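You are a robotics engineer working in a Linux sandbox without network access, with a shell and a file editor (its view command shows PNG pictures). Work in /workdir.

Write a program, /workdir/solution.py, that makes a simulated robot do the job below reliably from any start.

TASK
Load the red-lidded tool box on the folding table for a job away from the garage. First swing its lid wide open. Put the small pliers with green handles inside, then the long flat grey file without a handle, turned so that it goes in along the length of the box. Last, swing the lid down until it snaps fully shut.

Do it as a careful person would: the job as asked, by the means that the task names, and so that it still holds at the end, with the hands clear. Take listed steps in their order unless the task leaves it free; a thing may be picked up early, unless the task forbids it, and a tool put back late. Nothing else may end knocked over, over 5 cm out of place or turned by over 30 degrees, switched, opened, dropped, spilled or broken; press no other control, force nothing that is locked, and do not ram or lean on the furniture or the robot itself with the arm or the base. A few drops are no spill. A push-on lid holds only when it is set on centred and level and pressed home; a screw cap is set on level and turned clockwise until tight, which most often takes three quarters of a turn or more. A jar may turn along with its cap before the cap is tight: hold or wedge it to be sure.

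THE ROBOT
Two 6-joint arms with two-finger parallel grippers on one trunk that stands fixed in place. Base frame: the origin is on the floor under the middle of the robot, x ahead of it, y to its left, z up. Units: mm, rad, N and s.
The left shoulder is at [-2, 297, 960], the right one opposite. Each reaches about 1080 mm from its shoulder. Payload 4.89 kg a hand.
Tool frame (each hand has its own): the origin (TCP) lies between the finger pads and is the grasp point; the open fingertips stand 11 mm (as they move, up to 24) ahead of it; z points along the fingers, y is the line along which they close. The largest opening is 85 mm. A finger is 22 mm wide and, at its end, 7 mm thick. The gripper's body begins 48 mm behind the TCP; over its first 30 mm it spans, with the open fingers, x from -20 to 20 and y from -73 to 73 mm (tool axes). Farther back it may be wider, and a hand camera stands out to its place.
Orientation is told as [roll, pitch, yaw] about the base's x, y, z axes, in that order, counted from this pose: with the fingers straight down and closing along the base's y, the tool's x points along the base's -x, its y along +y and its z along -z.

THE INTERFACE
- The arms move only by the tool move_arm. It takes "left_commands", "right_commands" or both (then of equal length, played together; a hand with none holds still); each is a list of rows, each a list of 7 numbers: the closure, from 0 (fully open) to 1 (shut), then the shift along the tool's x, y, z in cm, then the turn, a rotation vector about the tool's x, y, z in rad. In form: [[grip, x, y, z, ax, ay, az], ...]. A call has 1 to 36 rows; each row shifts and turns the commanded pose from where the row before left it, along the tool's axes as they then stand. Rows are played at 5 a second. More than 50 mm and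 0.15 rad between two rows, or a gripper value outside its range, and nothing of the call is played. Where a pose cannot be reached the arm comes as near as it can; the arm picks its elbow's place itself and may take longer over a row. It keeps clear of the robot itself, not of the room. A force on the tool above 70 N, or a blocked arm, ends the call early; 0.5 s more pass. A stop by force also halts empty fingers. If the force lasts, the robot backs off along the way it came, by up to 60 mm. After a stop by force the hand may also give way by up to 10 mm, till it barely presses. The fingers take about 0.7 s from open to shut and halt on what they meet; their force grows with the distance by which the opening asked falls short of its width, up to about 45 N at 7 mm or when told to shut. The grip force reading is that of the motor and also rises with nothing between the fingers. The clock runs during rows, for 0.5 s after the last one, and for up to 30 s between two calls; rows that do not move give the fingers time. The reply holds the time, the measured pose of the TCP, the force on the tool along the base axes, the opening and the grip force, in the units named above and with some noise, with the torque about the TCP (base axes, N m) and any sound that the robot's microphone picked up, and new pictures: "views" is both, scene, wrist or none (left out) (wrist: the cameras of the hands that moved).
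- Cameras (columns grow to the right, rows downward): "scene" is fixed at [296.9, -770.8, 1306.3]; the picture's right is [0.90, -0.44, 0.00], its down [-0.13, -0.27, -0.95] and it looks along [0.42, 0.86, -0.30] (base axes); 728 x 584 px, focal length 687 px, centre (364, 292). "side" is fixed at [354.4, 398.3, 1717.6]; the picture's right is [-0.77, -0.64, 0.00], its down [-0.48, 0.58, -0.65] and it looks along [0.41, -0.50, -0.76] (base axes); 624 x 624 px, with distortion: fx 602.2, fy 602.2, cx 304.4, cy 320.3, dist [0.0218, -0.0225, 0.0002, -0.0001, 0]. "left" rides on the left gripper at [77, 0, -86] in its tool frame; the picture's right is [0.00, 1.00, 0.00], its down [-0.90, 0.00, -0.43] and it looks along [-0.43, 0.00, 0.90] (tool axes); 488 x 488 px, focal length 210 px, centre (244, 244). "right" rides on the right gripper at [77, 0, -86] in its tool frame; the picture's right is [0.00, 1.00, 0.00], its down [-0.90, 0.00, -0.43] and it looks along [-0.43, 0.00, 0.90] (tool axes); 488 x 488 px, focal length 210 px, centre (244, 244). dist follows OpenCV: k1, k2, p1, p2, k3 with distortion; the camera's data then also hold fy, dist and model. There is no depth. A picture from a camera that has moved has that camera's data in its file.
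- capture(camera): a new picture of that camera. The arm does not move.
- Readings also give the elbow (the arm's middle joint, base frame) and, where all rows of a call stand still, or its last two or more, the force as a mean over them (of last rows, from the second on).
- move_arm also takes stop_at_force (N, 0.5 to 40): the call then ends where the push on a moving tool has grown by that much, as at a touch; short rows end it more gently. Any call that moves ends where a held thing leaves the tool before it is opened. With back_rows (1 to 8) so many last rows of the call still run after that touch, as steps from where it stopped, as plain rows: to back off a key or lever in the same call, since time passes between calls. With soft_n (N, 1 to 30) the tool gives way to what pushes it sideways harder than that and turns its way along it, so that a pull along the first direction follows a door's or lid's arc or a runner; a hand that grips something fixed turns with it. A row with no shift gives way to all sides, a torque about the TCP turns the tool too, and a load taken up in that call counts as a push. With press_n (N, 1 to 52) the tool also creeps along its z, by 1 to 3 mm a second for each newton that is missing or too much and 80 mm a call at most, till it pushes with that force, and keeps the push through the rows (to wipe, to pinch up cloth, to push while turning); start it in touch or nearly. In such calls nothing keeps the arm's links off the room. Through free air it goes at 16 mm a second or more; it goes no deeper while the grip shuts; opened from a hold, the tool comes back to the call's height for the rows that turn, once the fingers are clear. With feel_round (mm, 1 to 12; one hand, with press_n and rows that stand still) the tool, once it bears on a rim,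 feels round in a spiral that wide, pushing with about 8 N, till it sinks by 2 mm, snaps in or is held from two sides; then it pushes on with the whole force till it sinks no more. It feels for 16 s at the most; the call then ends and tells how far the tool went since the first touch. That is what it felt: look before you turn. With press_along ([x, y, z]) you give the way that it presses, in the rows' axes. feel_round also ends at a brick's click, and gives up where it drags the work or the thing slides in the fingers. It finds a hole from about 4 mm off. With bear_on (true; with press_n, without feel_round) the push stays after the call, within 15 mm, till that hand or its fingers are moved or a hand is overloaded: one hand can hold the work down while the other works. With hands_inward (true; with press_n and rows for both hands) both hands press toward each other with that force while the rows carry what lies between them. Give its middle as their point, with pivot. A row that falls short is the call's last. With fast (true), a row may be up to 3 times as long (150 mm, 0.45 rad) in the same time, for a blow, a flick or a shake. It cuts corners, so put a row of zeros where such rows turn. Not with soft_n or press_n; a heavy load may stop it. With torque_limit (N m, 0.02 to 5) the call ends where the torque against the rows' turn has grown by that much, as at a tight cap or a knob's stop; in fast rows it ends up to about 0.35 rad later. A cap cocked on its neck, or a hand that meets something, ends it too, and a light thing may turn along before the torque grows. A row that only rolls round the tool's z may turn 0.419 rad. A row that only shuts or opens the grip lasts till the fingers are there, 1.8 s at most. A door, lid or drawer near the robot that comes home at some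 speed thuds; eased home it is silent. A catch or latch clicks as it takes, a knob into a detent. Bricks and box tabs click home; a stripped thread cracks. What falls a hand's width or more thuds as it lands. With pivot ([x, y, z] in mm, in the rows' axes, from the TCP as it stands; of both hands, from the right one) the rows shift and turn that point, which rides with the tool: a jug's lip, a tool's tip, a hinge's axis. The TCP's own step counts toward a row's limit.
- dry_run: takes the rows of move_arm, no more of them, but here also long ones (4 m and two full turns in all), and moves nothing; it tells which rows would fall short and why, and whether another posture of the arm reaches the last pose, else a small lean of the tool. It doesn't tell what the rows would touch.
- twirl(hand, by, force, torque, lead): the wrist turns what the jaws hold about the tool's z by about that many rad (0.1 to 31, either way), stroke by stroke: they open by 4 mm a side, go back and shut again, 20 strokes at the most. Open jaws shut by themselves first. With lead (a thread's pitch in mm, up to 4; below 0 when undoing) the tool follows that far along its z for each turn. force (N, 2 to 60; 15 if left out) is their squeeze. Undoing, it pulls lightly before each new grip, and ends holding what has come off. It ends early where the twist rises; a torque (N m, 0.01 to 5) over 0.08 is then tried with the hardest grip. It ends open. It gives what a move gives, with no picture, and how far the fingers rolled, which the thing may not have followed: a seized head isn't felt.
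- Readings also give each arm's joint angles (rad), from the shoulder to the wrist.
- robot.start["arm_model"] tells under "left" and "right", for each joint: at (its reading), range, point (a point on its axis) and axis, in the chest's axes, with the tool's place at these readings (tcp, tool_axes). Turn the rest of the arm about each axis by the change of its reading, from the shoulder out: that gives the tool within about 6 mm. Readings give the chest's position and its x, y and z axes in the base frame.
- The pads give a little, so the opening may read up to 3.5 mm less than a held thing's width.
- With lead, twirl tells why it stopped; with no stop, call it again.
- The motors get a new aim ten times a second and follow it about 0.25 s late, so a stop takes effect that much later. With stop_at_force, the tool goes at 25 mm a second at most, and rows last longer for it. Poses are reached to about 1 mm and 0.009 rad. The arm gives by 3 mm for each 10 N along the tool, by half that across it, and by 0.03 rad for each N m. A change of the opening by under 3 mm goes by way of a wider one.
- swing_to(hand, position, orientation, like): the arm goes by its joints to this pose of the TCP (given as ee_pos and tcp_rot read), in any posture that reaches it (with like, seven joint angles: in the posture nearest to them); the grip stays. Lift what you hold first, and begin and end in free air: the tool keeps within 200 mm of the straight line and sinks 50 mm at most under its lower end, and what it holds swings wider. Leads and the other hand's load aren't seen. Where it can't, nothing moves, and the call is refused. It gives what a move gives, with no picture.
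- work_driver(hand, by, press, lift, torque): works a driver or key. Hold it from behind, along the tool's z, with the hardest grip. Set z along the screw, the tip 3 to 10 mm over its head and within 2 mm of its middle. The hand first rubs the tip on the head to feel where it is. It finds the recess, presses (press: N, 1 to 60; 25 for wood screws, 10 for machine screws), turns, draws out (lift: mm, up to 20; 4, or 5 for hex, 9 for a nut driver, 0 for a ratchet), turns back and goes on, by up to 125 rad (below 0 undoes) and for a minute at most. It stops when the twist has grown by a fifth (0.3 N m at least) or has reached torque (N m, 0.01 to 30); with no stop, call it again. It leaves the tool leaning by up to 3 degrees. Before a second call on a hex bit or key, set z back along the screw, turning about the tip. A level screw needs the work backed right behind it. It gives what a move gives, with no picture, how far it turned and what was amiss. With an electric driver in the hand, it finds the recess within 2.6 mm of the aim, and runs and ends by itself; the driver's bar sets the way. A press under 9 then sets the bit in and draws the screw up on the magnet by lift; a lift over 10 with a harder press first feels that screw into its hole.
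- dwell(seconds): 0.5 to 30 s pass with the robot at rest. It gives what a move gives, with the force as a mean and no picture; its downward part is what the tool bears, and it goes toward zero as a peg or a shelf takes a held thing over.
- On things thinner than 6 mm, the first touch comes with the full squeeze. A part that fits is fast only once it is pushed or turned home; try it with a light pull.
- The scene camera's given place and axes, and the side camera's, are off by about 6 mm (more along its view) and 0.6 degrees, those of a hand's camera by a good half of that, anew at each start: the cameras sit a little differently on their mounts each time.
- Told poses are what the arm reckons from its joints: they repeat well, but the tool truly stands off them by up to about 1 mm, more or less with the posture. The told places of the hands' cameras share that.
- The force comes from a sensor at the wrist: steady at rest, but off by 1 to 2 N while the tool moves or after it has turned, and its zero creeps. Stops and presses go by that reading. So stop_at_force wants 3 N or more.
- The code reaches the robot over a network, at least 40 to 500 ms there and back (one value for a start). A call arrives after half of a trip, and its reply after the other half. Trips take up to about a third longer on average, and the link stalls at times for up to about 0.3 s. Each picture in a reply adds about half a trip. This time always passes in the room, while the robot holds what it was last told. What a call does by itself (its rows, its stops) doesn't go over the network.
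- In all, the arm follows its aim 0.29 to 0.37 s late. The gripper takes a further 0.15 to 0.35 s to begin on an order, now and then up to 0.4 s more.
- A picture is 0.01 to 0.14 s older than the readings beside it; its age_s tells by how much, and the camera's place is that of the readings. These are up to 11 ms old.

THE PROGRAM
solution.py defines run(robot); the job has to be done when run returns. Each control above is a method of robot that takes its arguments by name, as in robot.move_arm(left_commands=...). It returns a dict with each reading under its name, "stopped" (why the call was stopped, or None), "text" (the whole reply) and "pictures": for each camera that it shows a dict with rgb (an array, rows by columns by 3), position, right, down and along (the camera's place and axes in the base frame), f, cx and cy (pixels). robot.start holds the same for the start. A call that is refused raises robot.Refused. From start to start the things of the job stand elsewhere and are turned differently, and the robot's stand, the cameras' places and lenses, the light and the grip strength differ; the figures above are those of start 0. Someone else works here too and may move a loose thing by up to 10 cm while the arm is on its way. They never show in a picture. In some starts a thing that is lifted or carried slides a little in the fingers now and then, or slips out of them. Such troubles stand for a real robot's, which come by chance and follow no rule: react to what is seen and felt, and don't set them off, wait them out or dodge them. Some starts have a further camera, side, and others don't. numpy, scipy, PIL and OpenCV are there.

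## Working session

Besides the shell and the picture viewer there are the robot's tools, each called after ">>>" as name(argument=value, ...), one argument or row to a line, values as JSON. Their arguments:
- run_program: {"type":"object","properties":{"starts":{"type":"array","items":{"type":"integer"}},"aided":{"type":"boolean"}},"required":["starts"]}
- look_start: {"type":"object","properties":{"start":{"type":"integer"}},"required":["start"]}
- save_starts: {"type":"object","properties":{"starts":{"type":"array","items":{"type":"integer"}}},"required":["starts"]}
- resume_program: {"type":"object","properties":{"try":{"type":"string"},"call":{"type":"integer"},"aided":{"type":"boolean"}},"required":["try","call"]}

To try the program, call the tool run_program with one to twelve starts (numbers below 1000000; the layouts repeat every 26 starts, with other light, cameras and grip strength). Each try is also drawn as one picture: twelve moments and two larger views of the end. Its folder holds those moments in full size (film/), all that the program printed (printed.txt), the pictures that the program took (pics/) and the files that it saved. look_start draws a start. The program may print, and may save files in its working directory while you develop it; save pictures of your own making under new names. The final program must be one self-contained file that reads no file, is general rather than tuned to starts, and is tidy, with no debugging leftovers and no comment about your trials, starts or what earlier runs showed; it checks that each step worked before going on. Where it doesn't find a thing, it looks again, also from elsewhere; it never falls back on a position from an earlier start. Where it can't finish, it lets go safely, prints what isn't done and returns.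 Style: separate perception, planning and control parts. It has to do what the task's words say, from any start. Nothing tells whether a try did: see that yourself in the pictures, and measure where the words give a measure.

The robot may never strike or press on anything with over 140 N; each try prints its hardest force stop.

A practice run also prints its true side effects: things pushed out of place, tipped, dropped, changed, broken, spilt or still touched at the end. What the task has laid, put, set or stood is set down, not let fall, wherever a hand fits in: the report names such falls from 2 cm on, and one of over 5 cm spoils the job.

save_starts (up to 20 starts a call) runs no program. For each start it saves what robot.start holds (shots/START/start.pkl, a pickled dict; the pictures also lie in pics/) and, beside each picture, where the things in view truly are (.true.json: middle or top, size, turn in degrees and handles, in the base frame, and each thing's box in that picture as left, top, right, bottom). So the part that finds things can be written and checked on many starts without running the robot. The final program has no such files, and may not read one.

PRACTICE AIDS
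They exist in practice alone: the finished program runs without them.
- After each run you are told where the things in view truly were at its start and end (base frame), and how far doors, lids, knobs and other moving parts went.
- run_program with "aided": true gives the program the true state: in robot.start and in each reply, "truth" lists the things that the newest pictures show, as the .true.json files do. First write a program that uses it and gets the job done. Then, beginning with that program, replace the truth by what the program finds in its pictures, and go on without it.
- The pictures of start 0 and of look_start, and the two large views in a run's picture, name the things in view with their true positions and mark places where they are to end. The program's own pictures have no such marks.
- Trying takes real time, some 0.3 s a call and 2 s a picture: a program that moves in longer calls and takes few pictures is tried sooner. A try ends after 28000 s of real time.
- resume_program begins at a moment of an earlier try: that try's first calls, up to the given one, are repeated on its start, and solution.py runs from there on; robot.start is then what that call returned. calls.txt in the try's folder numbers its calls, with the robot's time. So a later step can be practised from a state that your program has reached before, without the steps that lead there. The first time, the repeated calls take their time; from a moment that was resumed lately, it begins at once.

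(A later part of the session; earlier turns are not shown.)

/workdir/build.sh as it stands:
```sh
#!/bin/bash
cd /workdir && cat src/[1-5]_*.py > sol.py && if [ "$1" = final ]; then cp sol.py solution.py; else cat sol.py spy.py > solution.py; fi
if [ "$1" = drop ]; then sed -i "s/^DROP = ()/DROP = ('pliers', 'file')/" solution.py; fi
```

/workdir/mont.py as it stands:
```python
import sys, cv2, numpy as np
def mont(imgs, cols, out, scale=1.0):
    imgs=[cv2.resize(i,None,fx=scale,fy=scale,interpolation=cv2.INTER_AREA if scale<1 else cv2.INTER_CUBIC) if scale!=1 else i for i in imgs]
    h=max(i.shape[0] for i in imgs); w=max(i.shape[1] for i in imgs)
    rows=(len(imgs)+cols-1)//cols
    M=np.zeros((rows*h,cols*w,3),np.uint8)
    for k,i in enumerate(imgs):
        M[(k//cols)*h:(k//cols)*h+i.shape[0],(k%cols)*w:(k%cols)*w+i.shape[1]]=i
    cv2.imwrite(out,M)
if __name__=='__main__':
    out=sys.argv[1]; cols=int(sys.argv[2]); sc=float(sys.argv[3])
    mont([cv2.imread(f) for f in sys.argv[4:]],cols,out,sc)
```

```bash
cd /workdir && cat src/5_job.py
```

```text
# ======================================================================================
# The job
# ======================================================================================

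class Job:
    """The steps of the job. Each one checks its result, and may be run again after a setback."""
    LOOKOUTS = (Pose(np.array([450.0, -150.0, 1280.0]), tool_axes(0.0, 20.0)),
                Pose(np.array([450.0, -350.0, 1280.0]), tool_axes(-35.0, 25.0)),
                Pose(np.array([480.0, 0.0, 1280.0]), tool_axes(35.0, 25.0)))

    def __init__(self, robot):
        readings = dict(robot.start)
        self.hands = {side: Hand(robot, readings, side) for side in ("left", "right")}
        self.lid_hand = self.hands["right"]
        self.first_views = [self.hands[name].view(picture) if name in self.hands else View(picture)
                            for name, picture in robot.start["pictures"].items()]
        self.box = None
        self.failed_grasps = []
        # By the kind of tool:
        self.begun, self.lifted, self.laid = set(), set(), set()
        self.last_seen, self.contents, self.falls_short = {}, {}, {}
        self.tries_inside = dict.fromkeys(FINDERS, 5)
        self.two_handed_tries = 6

    def other(self, hand):
        return self.hands["left" if hand.side == "right" else "right"]

    def use(self, hand):
        """That hand, with the other one out of its way."""
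        self.other(hand).park()
        return hand

    # ---- the box -----------------------------------------------------------------------

    @property
    def lid_is_open(self):
        return self.box is not None and self.box.lid == Box.LID_STOP

    @property
    def before_tab(self):
        return stand_off(tab_grip(self.box, self.box.lid))

    def locate_box(self):
        views, self.first_views = self.first_views, []
        box = find_box(views)
        for lookout in self.LOOKOUTS:
            if box is None:
                views.append(self.use(self.hands["right"]).look_from(lookout))
                box = find_box(views)
        if box is not None:
            self.lid_hand = hand = self.use(self.hands["left" if box.y > 0.0 else "right"])
            above = hand.look_from(viewpoint(box, (-170.0, 0.0, 400.0)))
            box = find_box(views + [above])
        if box is not None:
            aslant = hand.look_from(viewpoint(box, (-200.0, 0.0, 250.0), 45.0))
            box, agreement = fit_box([above, aslant], box, (15, 15, 15, 5, 0.01))
        if box is not None and agreement > 0.55:
            close = hand.look_from(stand_off(tab_grip(box, 0.0)))
            box, agreement = fit_box([close], box, (4, 4, 4, 1, 0.001))
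        if box is None or agreement < 0.7:
            raise Setback("the box is not to be seen clearly")
        self.box = replace(box, lid=0.0)
        for kind in FINDERS:
            tool = find_tool(kind, above, box, False, box.frame.position, 450.0)
            if tool is not None:
                self.last_seen[kind] = tool.middle

    def check_box(self, pose, tolerance):
        """Look at the box from a pose, and follow it if it has moved by more than the tolerance."""
        seen = measure_box(self.use(self.lid_hand).look_from(pose), self.box)
        if seen is None:
            raise Setback("the box is not to be seen clearly")
        has_moved = seen.distance_from(self.box) > tolerance
        self.box = seen if has_moved else replace(self.box, lid=seen.lid)
        return has_moved

    def check_from_afar(self):
        return self.check_box(viewpoint(self.box, (-130.0, 0.0, 400.0), 45.0), 15.0)

    def check_from_tab(self):
        self.check_box(self.before_tab, 0.0)

    def swing_lid(self, goal):
        """Pinch the lid's tab, swing it to an angle, let go and stand off."""
        hand = self.lid_hand
        self.check_from_tab()
        try:
            hand.creep(tab_grip(self.box, self.box.lid))
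            hand.set_opening(Box.TAB_WIDTH - 15.0)
            if not hand.grips(Box.TAB_WIDTH):
                raise Setback("the fingers do not hold the lid's tab")
            hand.heard_click = False
            hand.follow([tab_grip(self.box, angle) for angle in lid_angles(self.box.lid, goal)])
            if goal <= 0.0 and not hand.heard_click:
                hand.touch(tab_grip(self.box, -3.0), 15.0)
        finally:
            hand.set_opening(FULL_OPENING)
            hand.move(stand_off(hand.pose))

    def open_lid(self):
        if not self.lid_hand.is_at(self.before_tab, 10.0):
            self.check_from_afar()
        if not self.lid_is_open:
            self.swing_lid(Box.LID_STOP - 3.0)
            self.box = replace(self.box, lid=Box.LID_STOP)
            self.check_from_tab()
        if not self.lid_is_open:
            raise Setback(f"the lid stands at {self.box.lid:.0f} degrees")

    def shut_lid(self):
        hand = self.lid_hand
        self.check_from_afar()
        hand.heard_click = False
        if self.box.lid > 5.0:
            self.swing_lid(0.0)
            self.box = replace(self.box, lid=0.0)
        if not hand.heard_click:
            self.press_lid()
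        self.check_from_tab()
        if self.box.lid > (1.5 if hand.heard_click else 0.6):
            raise Setback("the lid has not snapped shut")

    def press_lid(self):
        """Press on the front of a lid that rests on its catch."""
        hand, aslant = self.lid_hand, viewpoint(self.box, (-200.0, 0.0, 250.0), 45.0)
        top = self.box.lid_frame.to_base(Box.LID_MIDDLE + (-75.0, 0.0, Box.LID_HALF[2]))
        pose = standing_pose(top, 0.0, self.box.yaw)
        hand.move(aslant, pose.backed(50.0), opening=0.0)
        hand.touch(pose.backed(-20.0), 20.0)
        hand.move(pose.backed(50.0), aslant)

    # ---- the tools ---------------------------------------------------------------------

    def stow(self, kind):
        """Lay a tool in the box and see it there. One that has slipped in is picked up and laid anew."""
        if kind in self.begun:
            if self.check_from_afar():
                self.check_from_tab()
            if not self.lid_is_open:
                self.open_lid()
        self.begun.add(kind)
        for _ in range(5):
            hand, view, tool = self.search(kind)
            if kind in self.contents:
                if kind in self.laid:
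                    return
                if not self.tries_inside[kind]:
                    print(f"Not laid by hand, but left in the box after a slip: the {kind.NAME}.")
                    return
                self.tries_inside[kind] -= 1
            self.fetch(hand, tool, Clutter(view, self.box, tool, self.contents_but(tool)))
        raise Setback(f"still no {kind.NAME} laid in the box")

    def hand_for(self, kind, point):
        """The hand that needs to stretch least to bring a tool from a point into the box."""
        leeway = Box.HALF[1] - 20.0 - kind(0.0, 0.0, 0.0, 0.0).half_length
        goal = self.box.frame.to_base([0.0, np.clip(self.box.frame.to_local(point)[1], -leeway, leeway), 0.0])

        def stretch(hand):
            return max(np.linalg.norm(end[:2] - hand.shoulder) for end in (point, goal))

        return min(self.hands.values(), key=lambda hand: (hand is self.falls_short.get(kind), stretch(hand)))

    def search(self, kind):
        """Look down from one place after another, till a tool is seen from right above it."""
        spots = [self.box.frame.to_base([*spot, 0.0]) for spot in SEARCH_SPOTS]
        if kind in self.last_seen:
            spots.insert(0, self.last_seen[kind])
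        for _ in range(2 * len(SEARCH_SPOTS)):
            if not spots:
                break
            spot = spots.pop(0)
            hand, pose = self.use(self.hand_for(kind, spot)), viewpoint_over(self.box, spot)
            if not hand.can_reach(pose):
                continue
            view = hand.look_from(pose)
            tool = self.make_out(kind, view, spot)
            if tool is None:
                continue
            self.note(tool)
            if np.linalg.norm(viewpoint_over(self.box, tool.middle).position - pose.position) < 70.0:
                return hand, view, tool
            spots.insert(0, tool.middle)
        raise Setback(f"no {kind.NAME} to be seen")

    def make_out(self, kind, view, spot):
        """A tool as a view shows it: in the box, if it has been lifted, or else on the table round a spot."""
        tool = None
        if kind in self.lifted:
            tool = find_tool(kind, view, self.box, True, self.box.frame.position, 180.0)
        return tool or find_tool(kind, view, self.box, False, spot, 300.0)

    def note(self, tool):
        """Keep in mind where a tool lies."""
        self.last_seen[type(tool)] = tool.middle
        self.contents.pop(type(tool), None)
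        if self.box.holds(tool.middle):
            self.contents[type(tool)] = tool

    def contents_but(self, tool):
        return [other for kind, other in self.contents.items() if kind is not type(tool)]

    def planners(self, hand, tool):
        """The grasp planners to try in turn, each with the most clutter that a tool may be dragged onto for it."""
        if isinstance(tool, File) and not self.box.holds(tool.middle) and self.two_handed_tries:
            self.two_handed_tries -= 1
            yield partial(plan_deep_grasps, toward_helper=self.other(hand).shoulder - hand.shoulder), 0.15
        yield plan_grasps, 1.0

    def fetch(self, hand, tool, clutter):
        """Bring a tool into the box, or, if it lies too near a wall, first to where the hands fit round it."""
        for planner, most_clutter in self.planners(hand, tool):
            grasps = planner(tool, self.box, clutter, self.failed_grasps)
            for grasp in grasps[:6]:
                placement = self.choose_placement(hand, tool, grasp)
                if placement:
                    return self.transfer(hand, tool, grasp, placement)
            goal = None if grasps else free_place(tool, self.box, clutter, planner, most_clutter)
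            for press, end in plan_drags(tool, goal, self.box)[:8] if goal else ():
                if hand.can_reach(hover_over(self.box, press), press, end):
                    return self.drag_clear(hand, tool, goal, press, end)
        self.falls_short[type(tool)] = hand
        raise Setback(f"no way for the {hand.side} hand to bring the {tool.NAME} to the box")

    def choose_placement(self, hand, tool, grasp):
        """The best placement that the hand can reach by way of a grasp; or None."""
        if grasp.aid and not self.other(hand).can_reach(hover_over(self.box, grasp.aid.pose), grasp.aid.pose):
            return None
        approach = [hover_over(self.box, grasp.pose), grasp.pose]
        if hand.can_reach(*approach):
            for placement in plan_placements(tool, grasp, self.box, self.contents_but(tool))[:4]:
                if hand.can_reach(*approach, *plan_carry(tool, grasp, placement, self.box), placement.pose):
                    return placement
        return None

    def drag_clear(self, hand, tool, goal, press, end):
        """Draw a tool away from the box's wall with the fingertips."""
        top = hover_over(self.box, press)
        hand.move(top, opening=tool.STRADDLE)
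        try:
            hand.creep(press.backed(15.0))
            if not hand.touch(press.backed(-8.0), 5.0):
                raise Setback(f"the fingertips did not meet the {tool.NAME}")
            hand.drag(end, 8.0)
            self.note(goal)
        finally:
            hand.move(hand.pose.shifted((top.position - press.position) / 6.0), top, step=hand.LOADED_STEP)

    def transfer(self, hand, tool, grasp, placement):
        """Pick a tool up and lay it down in the box."""
        kind = type(tool)
        hand.move(hover_over(self.box, grasp.pose), opening=tool.OPENING)
        try:
            if grasp.aid:
                self.take_with_aid(hand, tool, grasp)
            else:
                self.take(hand, tool, grasp)
            self.lifted.add(kind)
            self.laid.discard(kind)
            self.contents.pop(kind, None)
            self.carry(hand, tool, grasp, placement)
            self.laid.add(kind)
            self.note(placement.tool)
        finally:
            self.let_go(hand, tool)

    def take(self, hand, tool, grasp):
        """Come down to a tool, look at it once more and close on it. Gives the tool as it was last seen."""
        self.failed_grasps.append(grasp)
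        hand.creep(grasp.pose.backed(24.0))
        if not self.box.holds(tool.middle):
            tool = self.look_closely(hand, tool, grasp)
        self.close_round(hand, tool, grasp)
        self.failed_grasps.pop()
        return tool

    def take_with_aid(self, hand, tool, grasp):
        """Have the other hand raise the end of a tool, and close on its middle."""
        helper = self.other(hand)
        helper.move(hover_over(self.box, grasp.aid.pose), opening=tool.OPENING)
        try:
            tool = self.take(helper, tool, grasp.aid)
            helper.move(tilting_pose(helper.pose), step=8.0)
            hand.creep(grasp.pose.backed(40.0))
            self.close_round(hand, tool, grasp)
        finally:
            self.let_go(helper, tool)
            helper.park()

    def look_closely(self, hand, tool, grasp):
        """A tool as it is seen from close above the table, if it still lies under the hand."""
        seen = find_tool(type(tool), hand.look(), self.box, False, tool.middle, 110.0, strictness=0.7)
        if seen is None:
            raise Setback(f"no {tool.NAME} to be seen under the hand")
        self.note(seen)
        shift, twist = grasp.offset_to(seen)
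        if np.linalg.norm(seen.middle - tool.middle) > 14.0 or np.linalg.norm(shift) > 7.0 or abs(twist) > 8.0:
            raise Setback(f"the hand is no longer over the {tool.NAME}")
        return seen

    def close_round(self, hand, tool, grasp):
        """Come down round a tool till the fingertips touch the ground, and close on it."""
        pose = grasp.pose.shifted(grasp.offset_to(tool)[0])
        hand.move(pose.backed(30.0 if grasp.aid else 16.0))
        if not hand.touch(pose.backed(-6.0), 5.0):
            raise Setback("the fingertips did not meet the ground")
        hand.move(hand.pose.shifted(1.5 * UP))
        hand.set_opening(0.0)
        if not hand.grips(tool.WIDTH):
            raise Setback(f"the fingers closed to {hand.opening:.0f} mm, so not on the {tool.NAME}")

    def carry(self, hand, tool, grasp, placement):
        """Carry a held tool to its place. Where that fails, and it is still held, put it back."""
        lifted, top, *across = plan_carry(tool, grasp, placement, self.box)
        try:
            hand.move(lifted, step=8.0)
            hand.move(top, *across, step=hand.LOADED_STEP)
            self.set_down(hand, tool, placement.pose)
        except Setback:
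            if hand.grips(tool.WIDTH):
                hand.move(hover_over(self.box, hand.pose), top, step=hand.LOADED_STEP)
                self.set_down(hand, tool, grasp.pose)
            raise
        finally:
            self.last_seen[type(tool)] = hand.pose.position

    def set_down(self, hand, tool, pose):
        """Lower a held tool till it bears. One that hangs askew is pressed flat."""
        if not hand.grips(tool.WIDTH):
            raise Setback(f"the hand no longer holds the {tool.NAME}")
        hand.play(hand.rows([pose.shifted(20.0 * UP)], 10.0), stop_at_force=hand.GUARD_FORCE)
        for force in (4.0, 9.0):
            try:
                hand.touch(pose.shifted(-6.0 * UP), force)
            except Slip:
                print(f"The {tool.NAME} left the fingers while being set down.")
            height = hand.pose.position[2] - pose.position[2]
            if height < 4.0 or not hand.grips(tool.WIDTH):
                break
        if height > 20.0:
            raise Setback(f"something is in the way of the {tool.NAME}")

    def let_go(self, hand, tool):
        """Open the fingers and rise. A tool that is still held up is first lowered onto what lies below."""
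        height = hand.pose.position[2] - tip_reach(tool.WIDTH) - self.box.table
        if hand.grips(tool.WIDTH) and height > 30.0:
            hand.touch(hand.pose.shifted(-height * UP), hand.GUARD_FORCE)
        hand.set_opening(tool.WIDTH + 9.0)
        hand.move(hover_over(self.box, hand.pose), step=hand.LOADED_STEP)


def attempt(name, step, tries):
    """Run a step till it comes off, and tell whether it did."""
    for _ in range(tries):
        try:
            step()
            return True
        except Setback as trouble:
            print(f"Trying to {name}: {trouble}.")
    return False


def run(robot):
    job = Job(robot)
    # Each step has a name, what it needs to begin, what it does and how often it is tried.
    steps = [("find the box", lambda: True, job.locate_box, 3),
             ("open the lid", lambda: job.box is not None, job.open_lid, 4),
             ("lay the pliers in the box", lambda: job.lid_is_open, lambda: job.stow(Pliers), 10),
             ("lay the file in the box", lambda: Pliers in job.contents, lambda: job.stow(File), 10),
             ("shut the lid", lambda: File in job.contents, job.shut_lid, 4)]
    not_done = [name for name, is_ready, step, tries in steps if not (is_ready() and attempt(name, step, tries))]
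    for hand in job.hands.values():
        attempt(f"park the {hand.side} hand", hand.park, 2)
    print("Not done: " + ", ".join(not_done) + "." if not_done else "The box is loaded and shut.")
```

```bash
cd /workdir && ./build.sh && cat spy.py && cat t39.py && cat rp.py && ls runs | tail -30
```

```text
DROP = ()
_run = run
def run(robot):
    import pickle, traceback, sys
    calls = []
    out = open('log.txt', 'w')
    class Spy:
        start = robot.start
        Refused = robot.Refused
        def __getattr__(self, name):
            def call(**kw):
                who = '/'.join(f.name for f in traceback.extract_stack()[:-1] if f.name not in ('run', 'attempt', '<lambda>', '<module>', 'play', 'ask', 'call', '_run_module_as_main', '_run_code', 'move', 'look'))[-70:]
                try:
                    r = getattr(robot, name)(**kw)
                except robot.Refused as e:
                    calls.append((name, kw, 'REFUSED ' + str(e))); print(len(calls), who, 'REFUSED', e, file=out); raise
                calls.append((name, kw, dict(r)))
                side = next((k[:-9] for k in kw if k.endswith('_commands')), None)
                if name == 'move_arm':
                    print(len(calls), who, f"t={r['clock']} {side[0]} n={len(kw[side+'_commands'])} p={r[side+'_ee_pos']} F={r[side+'_force']} o={r[side+'_opening']}", (r['stopped'] or '')[:90], [l for l in r['text'].split('\n') if 'heard' in l] or '', file=out)
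                else:
                    print(len(calls), who, name, r['text'][:200].replace('\n', ' | ') if name == 'dry_run' else '', file=out)
                return r
            return call
    global find_tool, measure_box
    np.set_printoptions(suppress=True, precision=1)
    def truth(name):
        t = calls[-1][2].get('truth')
        t = t['things'] if isinstance(t, dict) else t
        return next((x for x in t or [] if x['name'] == name), None)
    def find_tool(kind, view, box, inside, near, radius, strictness=1.0):
        tool, q = FINDERS[kind][0](view, box, inside, near, radius); least = round(strictness * FINDERS[kind][1], 2)
        t = truth('small pliers' if kind is Pliers else 'flat file')
        err = ''
        if t and tool:
            d = (tool.frame.position - t['centre']) @ about('z', t['yaw']) - ((-40, -4.5, 0) if kind is Pliers else (-25, 0, 0))
            err = f"err {d[:2]} {wrap(2 * (tool.yaw - t['yaw'])) / 2:.1f}"
        print(f"   SEE {kind.NAME} in={inside} q={q:.2f}/{least}", tool and (tool.middle[:2], round(tool.yaw)), err, file=out)
        return tool if q > least and box.holds(tool.middle) == inside else None
    _measure = measure_box
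    def measure_box(view, last):
        b = _measure(view, last)
        t, l = truth('tool box'), truth('tool box lid')
        err = ''
        if b and t and l:
            T = Box((t['centre'][0] + l['pivot'][0] - 105.5) / 2, (t['centre'][1] + l['pivot'][1]) / 2, 740, t['yaw'] + 90, l['now'])
            tab = lambda x: x.lid_frame.to_base(Box.TAB)
            err = f"err {b.numbers - T.numbers} tab {tab(b) - tab(T)} | old {(last.numbers - T.numbers)[:4]} tab {tab(replace(last, lid=T.lid)) - tab(T)}"
        print('   BOX', b and b.numbers, err, file=out)
        return b
    if DROP:
        rng = np.random.default_rng(int(abs(robot.start['left_ee_pos'][0] * 1000)))
        _carry, dropped = Job.carry, set()
        def carry(self, hand, tool, grasp, placement):
            if type(tool) in dropped or tool.NAME not in DROP:
                return _carry(self, hand, tool, grasp, placement)
            dropped.add(type(tool))
            lifted, top, *across = plan_carry(tool, grasp, placement, self.box)
            off = np.array([rng.uniform(-75, -35) - self.box.frame.to_local(placement.tool.middle)[0], rng.uniform(-15, 15), 0])
            end = Pose(across[-1].position + off, about('z', rng.uniform(-8, 8)) @ across[-1].axes)
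            try:
                hand.move(lifted, step=8.0)
                hand.move(top, across[0], end, step=hand.LOADED_STEP)
                hand.set_opening(tool.WIDTH + 9)
            finally:
                self.last_seen[type(tool)] = hand.pose.position
            raise Setback('TEST DROP')
        Job.carry = carry
    try:
        _run(Spy())
    finally:
        out.close()
        pickle.dump((dict(robot.start), calls), open('calls.pkl', 'wb'))
from rp import *
import glob, os
for d in sorted(sum((glob.glob('runs/'+p) for p in sys.argv[1:]),[])):
    run=os.path.basename(d)
    if not os.path.exists(d+'/calls.pkl'): continue
    s,c=load(run); who=[l.split()[1] for l in open(d+'/log.txt') if l[0].isdigit()]
    out=[]; z0=None
    for i,(w,(n,kw,r)) in enumerate(zip(who,c)):
        if isinstance(r,str) or n!='move_arm': continue
        side=next(k[:-9] for k in kw if k.endswith('_commands'))
        o=r[side+'_opening']; p=np.array(r[side+'_ee_pos']); z=p[2]
        if w.endswith('close_round/set_opening') and o>5 and 'help/take' not in w:
            z0=z; p0=p; o0=o; out.append(f"{'P' if o<18 else 'DEEP' if 'help' in w else 'F'}"); inside=z>766.8 and o>18 or z>769
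        elif z0 and 'carry' in w and o<5 and not w.endswith('touch'): out[-1]+=f' OUT@{z-z0:.0f},{np.linalg.norm((p-p0)[:2]):.0f}'; z0=None
        elif z0 and w.endswith('set_down/touch'): out[-1]+=f' {z-z0-(0 if inside else 5):+.1f} (o{o-o0:+.1f})'; z0=None
    if out: print(run,' | '.join(out))
"""replay helpers"""
import pickle, sys, numpy as np, cv2
import sol
from sol import *
from mont import mont
from lg import lab
np.set_printoptions(suppress=True,linewidth=200,precision=1)
def load(run): return pickle.load(open(f'/workdir/runs/{run}/calls.pkl','rb'))
def tp(r,side): return Pose(np.array(r[side+'_ee_pos'],float),Rotation.from_euler('xyz',r[side+'_tcp_rot']).as_matrix()@np.diag([-1.,1,-1]))
def views(run):
    """{call number: View}; 0 -> dict of start views"""
    start,calls=load(run); M={'left':Mount(),'right':Mount()}; R=dict(start); V={}
    def mk(side,pic):
        v=View(pic,M[side],tp(R,side),R[side+'_opening']); v.side=side
        if v.opening>84: M[side].calibrate(v)
        return v
    V[0]={n:(mk(n,p) if n in M else View(p)) for n,p in start['pictures'].items()}
    who=[l.split()[1] for l in open(f'/workdir/runs/{run}/log.txt') if l[0].isdigit()]
    for i,(name,kw,r) in enumerate(calls,1):
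        if isinstance(r,str): continue
        if name=='move_arm': R.update(r)
        if name=='capture':
            V[i]=mk(kw['camera'],r['pictures'][kw['camera']]); V[i].who=who[i-1]
    return V
def draw(v,pts,im=None,col=(0,255,0)):
    im=np.ascontiguousarray(v.picture['rgb'][...,:3]).copy() if im is None else im
    for p in v.project(pts[v.depth(pts)>5]):
        if np.abs(p).max()<2000: im[int(np.clip(round(p[1]),0,im.shape[0]-1)),int(np.clip(round(p[0]),0,im.shape[1]-1))]=col
    return im
def tracepts(v,b):
    t=lid_trace(v,b,True); im=v.picture['rgb'][...,:3].copy()
    if t:
        for p in t.locate(b.numbers): cv2.circle(im,(int(round(p[0])),int(round(p[1]))),1,(0,255,0),-1)
    return im
020_start67
020_start76
020_start77
020_start78
020_start79
020_start80
020_start81
020_start82
020_start83
020_start84
020_start85
020_start86
021_start66
021_start74
021_start81
021_start82
022_start74
022_start81
023_start31
023_start52
023_start54
023_start57
023_start58
023_start66
023_start69
023_start71
023_start80
023_start81
023_start82
023_start84
```

>>> run_program(
  starts=[31,58,63,67,69,73,75,77,59,76,53,62],
  aided=true,
)

```text
start 31: the program ran to its end; ended at 359 s after 155 calls; force stops 0; side effects: none; picture: runs/024_start31/film.png
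truly, at the start (base frame, mm): tool box lid middle [823.0, -53.0, 907.0], turned to -0.0 degrees (shut 0.0, open 105.0); small pliers middle [722.0, 213.0, 746.0], turned 113.0 degrees; tool box middle [825.0, -53.0, 802.0], turned -90.0 degrees; flat file middle [674.0, -1.0, 742.0], turned -97.0 degrees
truly, at the end (base frame, mm): tool box lid middle [826.0, -46.0, 907.0], turned to -0.0 degrees (shut 0.0, open 105.0); small pliers middle [856.0, 49.0, 751.0], turned 91.0 degrees; tool box middle [828.0, -46.0, 802.0], turned -90.0 degrees; flat file middle [814.0, -70.0, 747.0], turned -90.0 degrees
truly, parts that move: tool box lid turns from 0 (shut) to 105 (open) degrees: -0 at the start, -0 to 105 on the way, -0 at the end; small pliers handle turns from 0 (shut) to -28 (open) degrees: 0 at the start, -1.4 to 0 on the way, -1.4 at the end; circlip pliers handle turns from 0 (shut) to -28 (open) degrees: -0 at the start, -0 to -0 on the way, -0 at the end; grinding disc turns from 0 (shut) to 360 (open) degrees: -0 at the start, -0 to -0 on the way, -0 at the end; locking pliers lever turns from 0 (shut) to -25 (open) degrees: -0 at the start, -0 to -0 on the way, -0 at the end; grinder switch slides from 0 (shut) to 9 (open) mm: 0 at the start, 0 to 0 on the way, 0 at the end
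Trying to lay the pliers in the box: what the left hand held has left its fingers.
Trying to lay the pliers in the box: the hand is no longer over the pliers.
Trying to lay the file in the box: what the right hand held has left its fingers.
The box is loaded and shut.

start 58: the program ran to its end; ended at 277 s after 106 calls; force stops 0; side effects: none; picture: runs/024_start58/film.png
truly, at the start (base frame, mm): tool box lid middle [773.0, -52.0, 907.0], turned to -0.0 degrees (shut 0.0, open 105.0); small pliers middle [672.0, 213.0, 746.0], turned 113.0 degrees; tool box middle [775.0, -52.0, 802.0], turned -90.0 degrees; flat file middle [622.0, -17.0, 742.0], turned -94.0 degrees
truly, at the end (base frame, mm): tool box lid middle [774.0, -50.0, 907.0], turned to -0.0 degrees (shut 0.0, open 105.0); small pliers middle [805.0, 42.0, 751.0], turned 95.0 degrees; tool box middle [775.0, -50.0, 802.0], turned -90.0 degrees; flat file middle [760.0, -60.0, 747.0], turned -91.0 degrees
truly, parts that move: tool box lid turns from 0 (shut) to 105 (open) degrees: -0 at the start, -0 to 105 on the way, -0 at the end; small pliers handle turns from 0 (shut) to -28 (open) degrees: 0 at the start, -9.6 to 0 on the way, -9.2 at the end; circlip pliers handle turns from 0 (shut) to -28 (open) degrees: -0 at the start, -0 to -0 on the way, -0 at the end; grinding disc turns from 0 (shut) to 360 (open) degrees: -0 at the start, -0 to -0 on the way, -0 at the end; locking pliers lever turns from 0 (shut) to -25 (open) degrees: -0 at the start, -0 to -0 on the way, -0 at the end
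Trying to lay the pliers in the box: the hand is no longer over the pliers.
The box is loaded and shut.

start 63: the program ran to its end; ended at 336 s after 128 calls; force stops 0; side effects: none; picture: runs/024_start63/film.png
truly, at the start (base frame, mm): tool box lid middle [773.0, -102.0, 907.0], turned to -0.0 degrees (shut 0.0, open 105.0); small pliers middle [672.0, 163.0, 746.0], turned 113.0 degrees; tool box middle [775.0, -102.0, 802.0], turned -90.0 degrees; flat file middle [596.0, -44.0, 742.0], turned -105.0 degrees
truly, at the end (base frame, mm): tool box lid middle [776.0, -99.0, 907.0], turned to -0.0 degrees (shut 0.0, open 105.0); small pliers middle [807.0, -48.0, 751.0], turned 91.0 degrees; tool box middle [777.0, -99.0, 802.0], turned -90.0 degrees; flat file middle [764.0, -109.0, 747.0], turned -90.0 degrees
truly, parts that move: tool box lid turns from 0 (shut) to 105 (open) degrees: -0 at the start, -0 to 105 on the way, -0 at the end; small pliers handle turns from 0 (shut) to -28 (open) degrees: 0 at the start, -1.3 to 0 on the way, -1.2 at the end; circlip pliers handle turns from 0 (shut) to -28 (open) degrees: -0 at the start, -0 to -0 on the way, -0 at the end; grinding disc turns from 0 (shut) to 360 (open) degrees: -0 at the start, -0 to -0 on the way, -0 at the end; locking pliers lever turns from 0 (shut) to -25 (open) degrees: -0 at the start, -0 to -0 on the way, -0 at the end
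Trying to lay the file in the box: still no file laid in the box.
The box is loaded and shut.

start 67: the program ran to its end; ended at 358 s after 141 calls; force stops 0; side effects: none; picture: runs/024_start67/film.png
truly, at the start (base frame, mm): tool box lid middle [760.0, -180.0, 907.0], turned to -0.0 degrees (shut 0.0, open 105.0); small pliers middle [672.0, 113.0, 746.0], turned 113.0 degrees; tool box middle [761.0, -180.0, 801.0], turned -87.0 degrees; flat file middle [631.0, 10.0, 742.0], turned -91.0 degrees
truly, at the end (base frame, mm): tool box lid middle [760.0, -181.0, 907.0], turned to -0.0 degrees (shut 0.0, open 105.0); small pliers middle [787.0, -132.0, 750.0], turned 92.0 degrees; tool box middle [761.0, -181.0, 802.0], turned -88.0 degrees; flat file middle [744.0, -203.0, 746.0], turned -88.0 degrees
truly, parts that move: tool box lid turns from 0 (shut) to 105 (open) degrees: -0 at the start, -0 to 105 on the way, -0 at the end; small pliers handle turns from 0 (shut) to -28 (open) degrees: 0 at the start, -0.4 to 0 on the way, -0.1 at the end; grinding disc turns from 0 (shut) to 360 (open) degrees: -0 at the start, -0 to -0 on the way, -0 at the end; locking pliers lever turns from 0 (shut) to -25 (open) degrees: -0 at the start, -0 to -0 on the way, -0 at the end; circlip pliers handle turns from 0 (shut) to -28 (open) degrees: -0 at the start, -0 to -0 on the way, -0 at the end
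Trying to lay the pliers in the box: what the right hand held has left its fingers.
Trying to lay the file in the box: the hand is no longer over the file.
The box is loaded and shut.

start 69: the program ran to its end; ended at 187 s after 72 calls; force stops 0; side effects: none; picture: runs/024_start69/film.png
truly, at the start (base frame, mm): tool box lid middle [803.0, -122.0, 907.0], turned to -0.0 degrees (shut 0.0, open 105.0); small pliers middle [722.0, 163.0, 746.0], turned 113.0 degrees; tool box middle [804.0, -122.0, 801.0], turned -89.0 degrees; flat file middle [630.0, 61.0, 742.0], turned -100.0 degrees
truly, at the end (base frame, mm): tool box lid middle [804.0, -121.0, 907.0], turned to -0.0 degrees (shut 0.0, open 105.0); small pliers middle [832.0, -73.0, 750.0], turned 93.0 degrees; tool box middle [805.0, -121.0, 801.0], turned -88.0 degrees; flat file middle [787.0, -161.0, 746.0], turned -88.0 degrees
truly, parts that move: tool box lid turns from 0 (shut) to 105 (open) degrees: -0 at the start, -0 to 105 on the way, -0 at the end; small pliers handle turns from 0 (shut) to -28 (open) degrees: 0 at the start, -1.6 to 0 on the way, -1.6 at the end; grinding disc turns from 0 (shut) to 360 (open) degrees: -0 at the start, -0 to -0 on the way, -0 at the end; locking pliers lever turns from 0 (shut) to -25 (open) degrees: -0 at the start, -0 to -0 on the way, -0 at the end; circlip pliers handle turns from 0 (shut) to -28 (open) degrees: -0 at the start, -0 to -0 on the way, -0 at the end
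The box is loaded and shut.

start 73: the program ran to its end; ended at 238 s after 93 calls; force stops 0; side effects: none; picture: runs/024_start73/film.png
truly, at the start (base frame, mm): tool box lid middle [823.0, -103.0, 907.0], turned to -0.0 degrees (shut 0.0, open 105.0); small pliers middle [722.0, 163.0, 746.0], turned 113.0 degrees; tool box middle [825.0, -103.0, 802.0], turned -90.0 degrees; flat file middle [645.0, -84.0, 742.0], turned -94.0 degrees
truly, at the end (base frame, mm): tool box lid middle [825.0, -101.0, 907.0], turned to -0.0 degrees (shut 0.0, open 105.0); small pliers middle [855.0, -53.0, 751.0], turned 91.0 degrees; tool box middle [826.0, -101.0, 802.0], turned -90.0 degrees; flat file middle [811.0, -126.0, 747.0], turned -90.0 degrees
truly, parts that move: tool box lid turns from 0 (shut) to 105 (open) degrees: -0 at the start, -0 to 105 on the way, -0 at the end; small pliers handle turns from 0 (shut) to -28 (open) degrees: 0 at the start, -2.9 to 0 on the way, -2.5 at the end; circlip pliers handle turns from 0 (shut) to -28 (open) degrees: -0 at the start, -0 to -0 on the way, -0 at the end; grinding disc turns from 0 (shut) to 360 (open) degrees: -0 at the start, -0 to -0 on the way, -0 at the end; locking pliers lever turns from 0 (shut) to -25 (open) degrees: -0 at the start, -0 to -0 on the way, -0 at the end
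The box is loaded and shut.

start 75: the program ran to its end; ended at 220 s after 93 calls; force stops 0; side effects: none; picture: runs/024_start75/film.png
truly, at the start (base frame, mm): tool box lid middle [756.0, -79.0, 907.0], turned to -0.0 degrees (shut 0.0, open 105.0); small pliers middle [672.0, 213.0, 746.0], turned 113.0 degrees; tool box middle [757.0, -79.0, 801.0], turned -91.0 degrees; flat file middle [631.0, 109.0, 742.0], turned -91.0 degrees
truly, at the end (base frame, mm): tool box lid middle [756.0, -78.0, 907.0], turned to -0.0 degrees (shut 0.0, open 105.0); small pliers middle [785.0, -29.0, 750.0], turned 90.0 degrees; tool box middle [757.0, -78.0, 801.0], turned -91.0 degrees; flat file middle [737.0, -86.0, 746.0], turned -91.0 degrees
truly, parts that move: tool box lid turns from 0 (shut) to 105 (open) degrees: -0 at the start, -0 to 105 on the way, -0 at the end; small pliers handle turns from 0 (shut) to -28 (open) degrees: 0 at the start, -0.1 to 0 on the way, -0.1 at the end; grinding disc turns from 0 (shut) to 360 (open) degrees: -0 at the start, -0 to -0 on the way, -0 at the end; locking pliers lever turns from 0 (shut) to -25 (open) degrees: -0 at the start, -0 to -0 on the way, -0 at the end; circlip pliers handle turns from 0 (shut) to -28 (open) degrees: -0 at the start, -0 to -0 on the way, -0 at the end
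The box is loaded and shut.

start 77: the program ran to its end; ended at 276 s after 112 calls; force stops 0; side effects: none; picture: runs/024_start77/film.png
truly, at the start (base frame, mm): tool box lid middle [773.0, -53.0, 907.0], turned to -0.0 degrees (shut 0.0, open 105.0); small pliers middle [672.0, 213.0, 746.0], turned 113.0 degrees; tool box middle [775.0, -53.0, 802.0], turned -90.0 degrees; flat file middle [592.0, 68.0, 742.0], turned -95.0 degrees
truly, at the end (base frame, mm): tool box lid middle [774.0, -51.0, 907.0], turned to -0.0 degrees (shut 0.0, open 105.0); small pliers middle [805.0, -1.0, 751.0], turned 91.0 degrees; tool box middle [776.0, -51.0, 802.0], turned -90.0 degrees; flat file middle [760.0, -76.0, 747.0], turned -90.0 degrees
truly, parts that move: tool box lid turns from 0 (shut) to 105 (open) degrees: -0 at the start, -0 to 105 on the way, -0 at the end; small pliers handle turns from 0 (shut) to -28 (open) degrees: 0 at the start, -1.8 to 0 on the way, -1.8 at the end; circlip pliers handle turns from 0 (shut) to -28 (open) degrees: -0 at the start, -0 to -0 on the way, -0 at the end; grinding disc turns from 0 (shut) to 360 (open) degrees: -0 at the start, -0 to -0 on the way, -0 at the end; locking pliers lever turns from 0 (shut) to -25 (open) degrees: -0 at the start, -0 to -0 on the way, -0 at the end
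Trying to lay the pliers in the box: what the left hand held has left its fingers.
The box is loaded and shut.

start 59: the program ran to its end; ended at 258 s after 105 calls; force stops 0; side effects: none; picture: runs/024_start59/film.png
truly, at the start (base frame, mm): tool box lid middle [773.0, -53.0, 907.0], turned to -0.0 degrees (shut 0.0, open 105.0); small pliers middle [672.0, 213.0, 746.0], turned 113.0 degrees; tool box middle [775.0, -53.0, 802.0], turned -90.0 degrees; flat file middle [601.0, 253.0, 742.0], turned -91.0 degrees
truly, at the end (base frame, mm): tool box lid middle [777.0, -49.0, 907.0], turned to -0.0 degrees (shut 0.0, open 105.0); small pliers middle [809.0, -3.0, 751.0], turned 91.0 degrees; tool box middle [778.0, -49.0, 802.0], turned -90.0 degrees; flat file middle [762.0, -74.0, 747.0], turned -90.0 degrees
truly, parts that move: tool box lid turns from 0 (shut) to 105 (open) degrees: -0 at the start, -0 to 105 on the way, -0 at the end; small pliers handle turns from 0 (shut) to -28 (open) degrees: 0 at the start, -0.9 to 0 on the way, -0.7 at the end; circlip pliers handle turns from 0 (shut) to -28 (open) degrees: -0 at the start, -0 to -0 on the way, -0 at the end; grinding disc turns from 0 (shut) to 360 (open) degrees: -0 at the start, -0 to -0 on the way, -0 at the end; locking pliers lever turns from 0 (shut) to -25 (open) degrees: -0 at the start, -0 to -0 on the way, -0 at the end
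Trying to lay the file in the box: no file to be seen under the hand.
The box is loaded and shut.

start 76: the program ran to its end; ended at 204 s after 84 calls; force stops 0; side effects: none; picture: runs/024_start76/film.png
truly, at the start (base frame, mm): tool box lid middle [823.0, -103.0, 907.0], turned to -0.0 degrees (shut 0.0, open 105.0); small pliers middle [722.0, 163.0, 746.0], turned 113.0 degrees; tool box middle [825.0, -103.0, 802.0], turned -90.0 degrees; flat file middle [626.0, 255.0, 742.0], turned 85.0 degrees
truly, at the end (base frame, mm): tool box lid middle [824.0, -101.0, 907.0], turned to -0.0 degrees (shut 0.0, open 105.0); small pliers middle [852.0, -53.0, 751.0], turned 90.0 degrees; tool box middle [825.0, -101.0, 802.0], turned -90.0 degrees; flat file middle [806.0, -73.0, 747.0], turned 89.0 degrees
truly, parts that move: tool box lid turns from 0 (shut) to 105 (open) degrees: -0 at the start, -0 to 105 on the way, -0 at the end; small pliers handle turns from 0 (shut) to -28 (open) degrees: 0 at the start, -1.5 to 0 on the way, -1.3 at the end; circlip pliers handle turns from 0 (shut) to -28 (open) degrees: -0 at the start, -0 to -0 on the way, -0 at the end; grinding disc turns from 0 (shut) to 360 (open) degrees: -0 at the start, -0 to -0 on the way, -0 at the end; locking pliers lever turns from 0 (shut) to -25 (open) degrees: -0 at the start, -0 to -0 on the way, -0 at the end; lighter key slides from 0 (shut) to 3 (open) mm: -0 at the start, -0 to -0 on the way, -0 at the end
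The box is loaded and shut.

start 53: the program ran to its end; ended at 251 s after 92 calls; force stops 0; side effects: none; picture: runs/024_start53/film.png
truly, at the start (base frame, mm): tool box lid middle [773.0, -103.0, 907.0], turned to -0.0 degrees (shut 0.0, open 105.0); small pliers middle [672.0, 163.0, 746.0], turned 113.0 degrees; tool box middle [775.0, -103.0, 802.0], turned -90.0 degrees; flat file middle [596.0, 42.0, 742.0], turned -90.0 degrees
truly, at the end (base frame, mm): tool box lid middle [775.0, -101.0, 907.0], turned to -0.0 degrees (shut 0.0, open 105.0); small pliers middle [806.0, -52.0, 751.0], turned 91.0 degrees; tool box middle [776.0, -101.0, 802.0], turned -90.0 degrees; flat file middle [762.0, -126.0, 747.0], turned -90.0 degrees
truly, parts that move: tool box lid turns from 0 (shut) to 105 (open) degrees: -0 at the start, -0 to 105 on the way, -0 at the end; small pliers handle turns from 0 (shut) to -28 (open) degrees: 0 at the start, -1.6 to 0 on the way, -0.8 at the end; circlip pliers handle turns from 0 (shut) to -28 (open) degrees: -0 at the start, -0 to -0 on the way, -0 at the end; grinding disc turns from 0 (shut) to 360 (open) degrees: -0 at the start, -0 to -0 on the way, -0 at the end; locking pliers lever turns from 0 (shut) to -25 (open) degrees: -0 at the start, -0 to -0 on the way, -0 at the end
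The box is loaded and shut.

start 62: the program ran to its end; ended at 205 s after 83 calls; force stops 0; side effects: none; picture: runs/024_start62/film.png
truly, at the start (base frame, mm): tool box lid middle [823.0, -103.0, 907.0], turned to -0.0 degrees (shut 0.0, open 105.0); small pliers middle [722.0, 163.0, 746.0], turned 113.0 degrees; tool box middle [825.0, -103.0, 802.0], turned -90.0 degrees; flat file middle [642.0, 13.0, 742.0], turned -94.0 degrees
truly, at the end (base frame, mm): tool box lid middle [826.0, -99.0, 907.0], turned to -0.0 degrees (shut 0.0, open 105.0); small pliers middle [856.0, -49.0, 751.0], turned 89.0 degrees; tool box middle [827.0, -99.0, 802.0], turned -91.0 degrees; flat file middle [809.0, -108.0, 747.0], turned -91.0 degrees
truly, parts that move: tool box lid turns from 0 (shut) to 105 (open) degrees: -0 at the start, -0 to 105 on the way, -0 at the end; small pliers handle turns from 0 (shut) to -28 (open) degrees: 0 at the start, -2.5 to 0 on the way, -2.5 at the end; circlip pliers handle turns from 0 (shut) to -28 (open) degrees: -0 at the start, -0 to -0 on the way, -0 at the end; grinding disc turns from 0 (shut) to 360 (open) degrees: -0 at the start, -0 to -0 on the way, -0 at the end; locking pliers lever turns from 0 (shut) to -25 (open) degrees: -0 at the start, -0 to -0 on the way, -0 at the end
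The box is loaded and shut.
```

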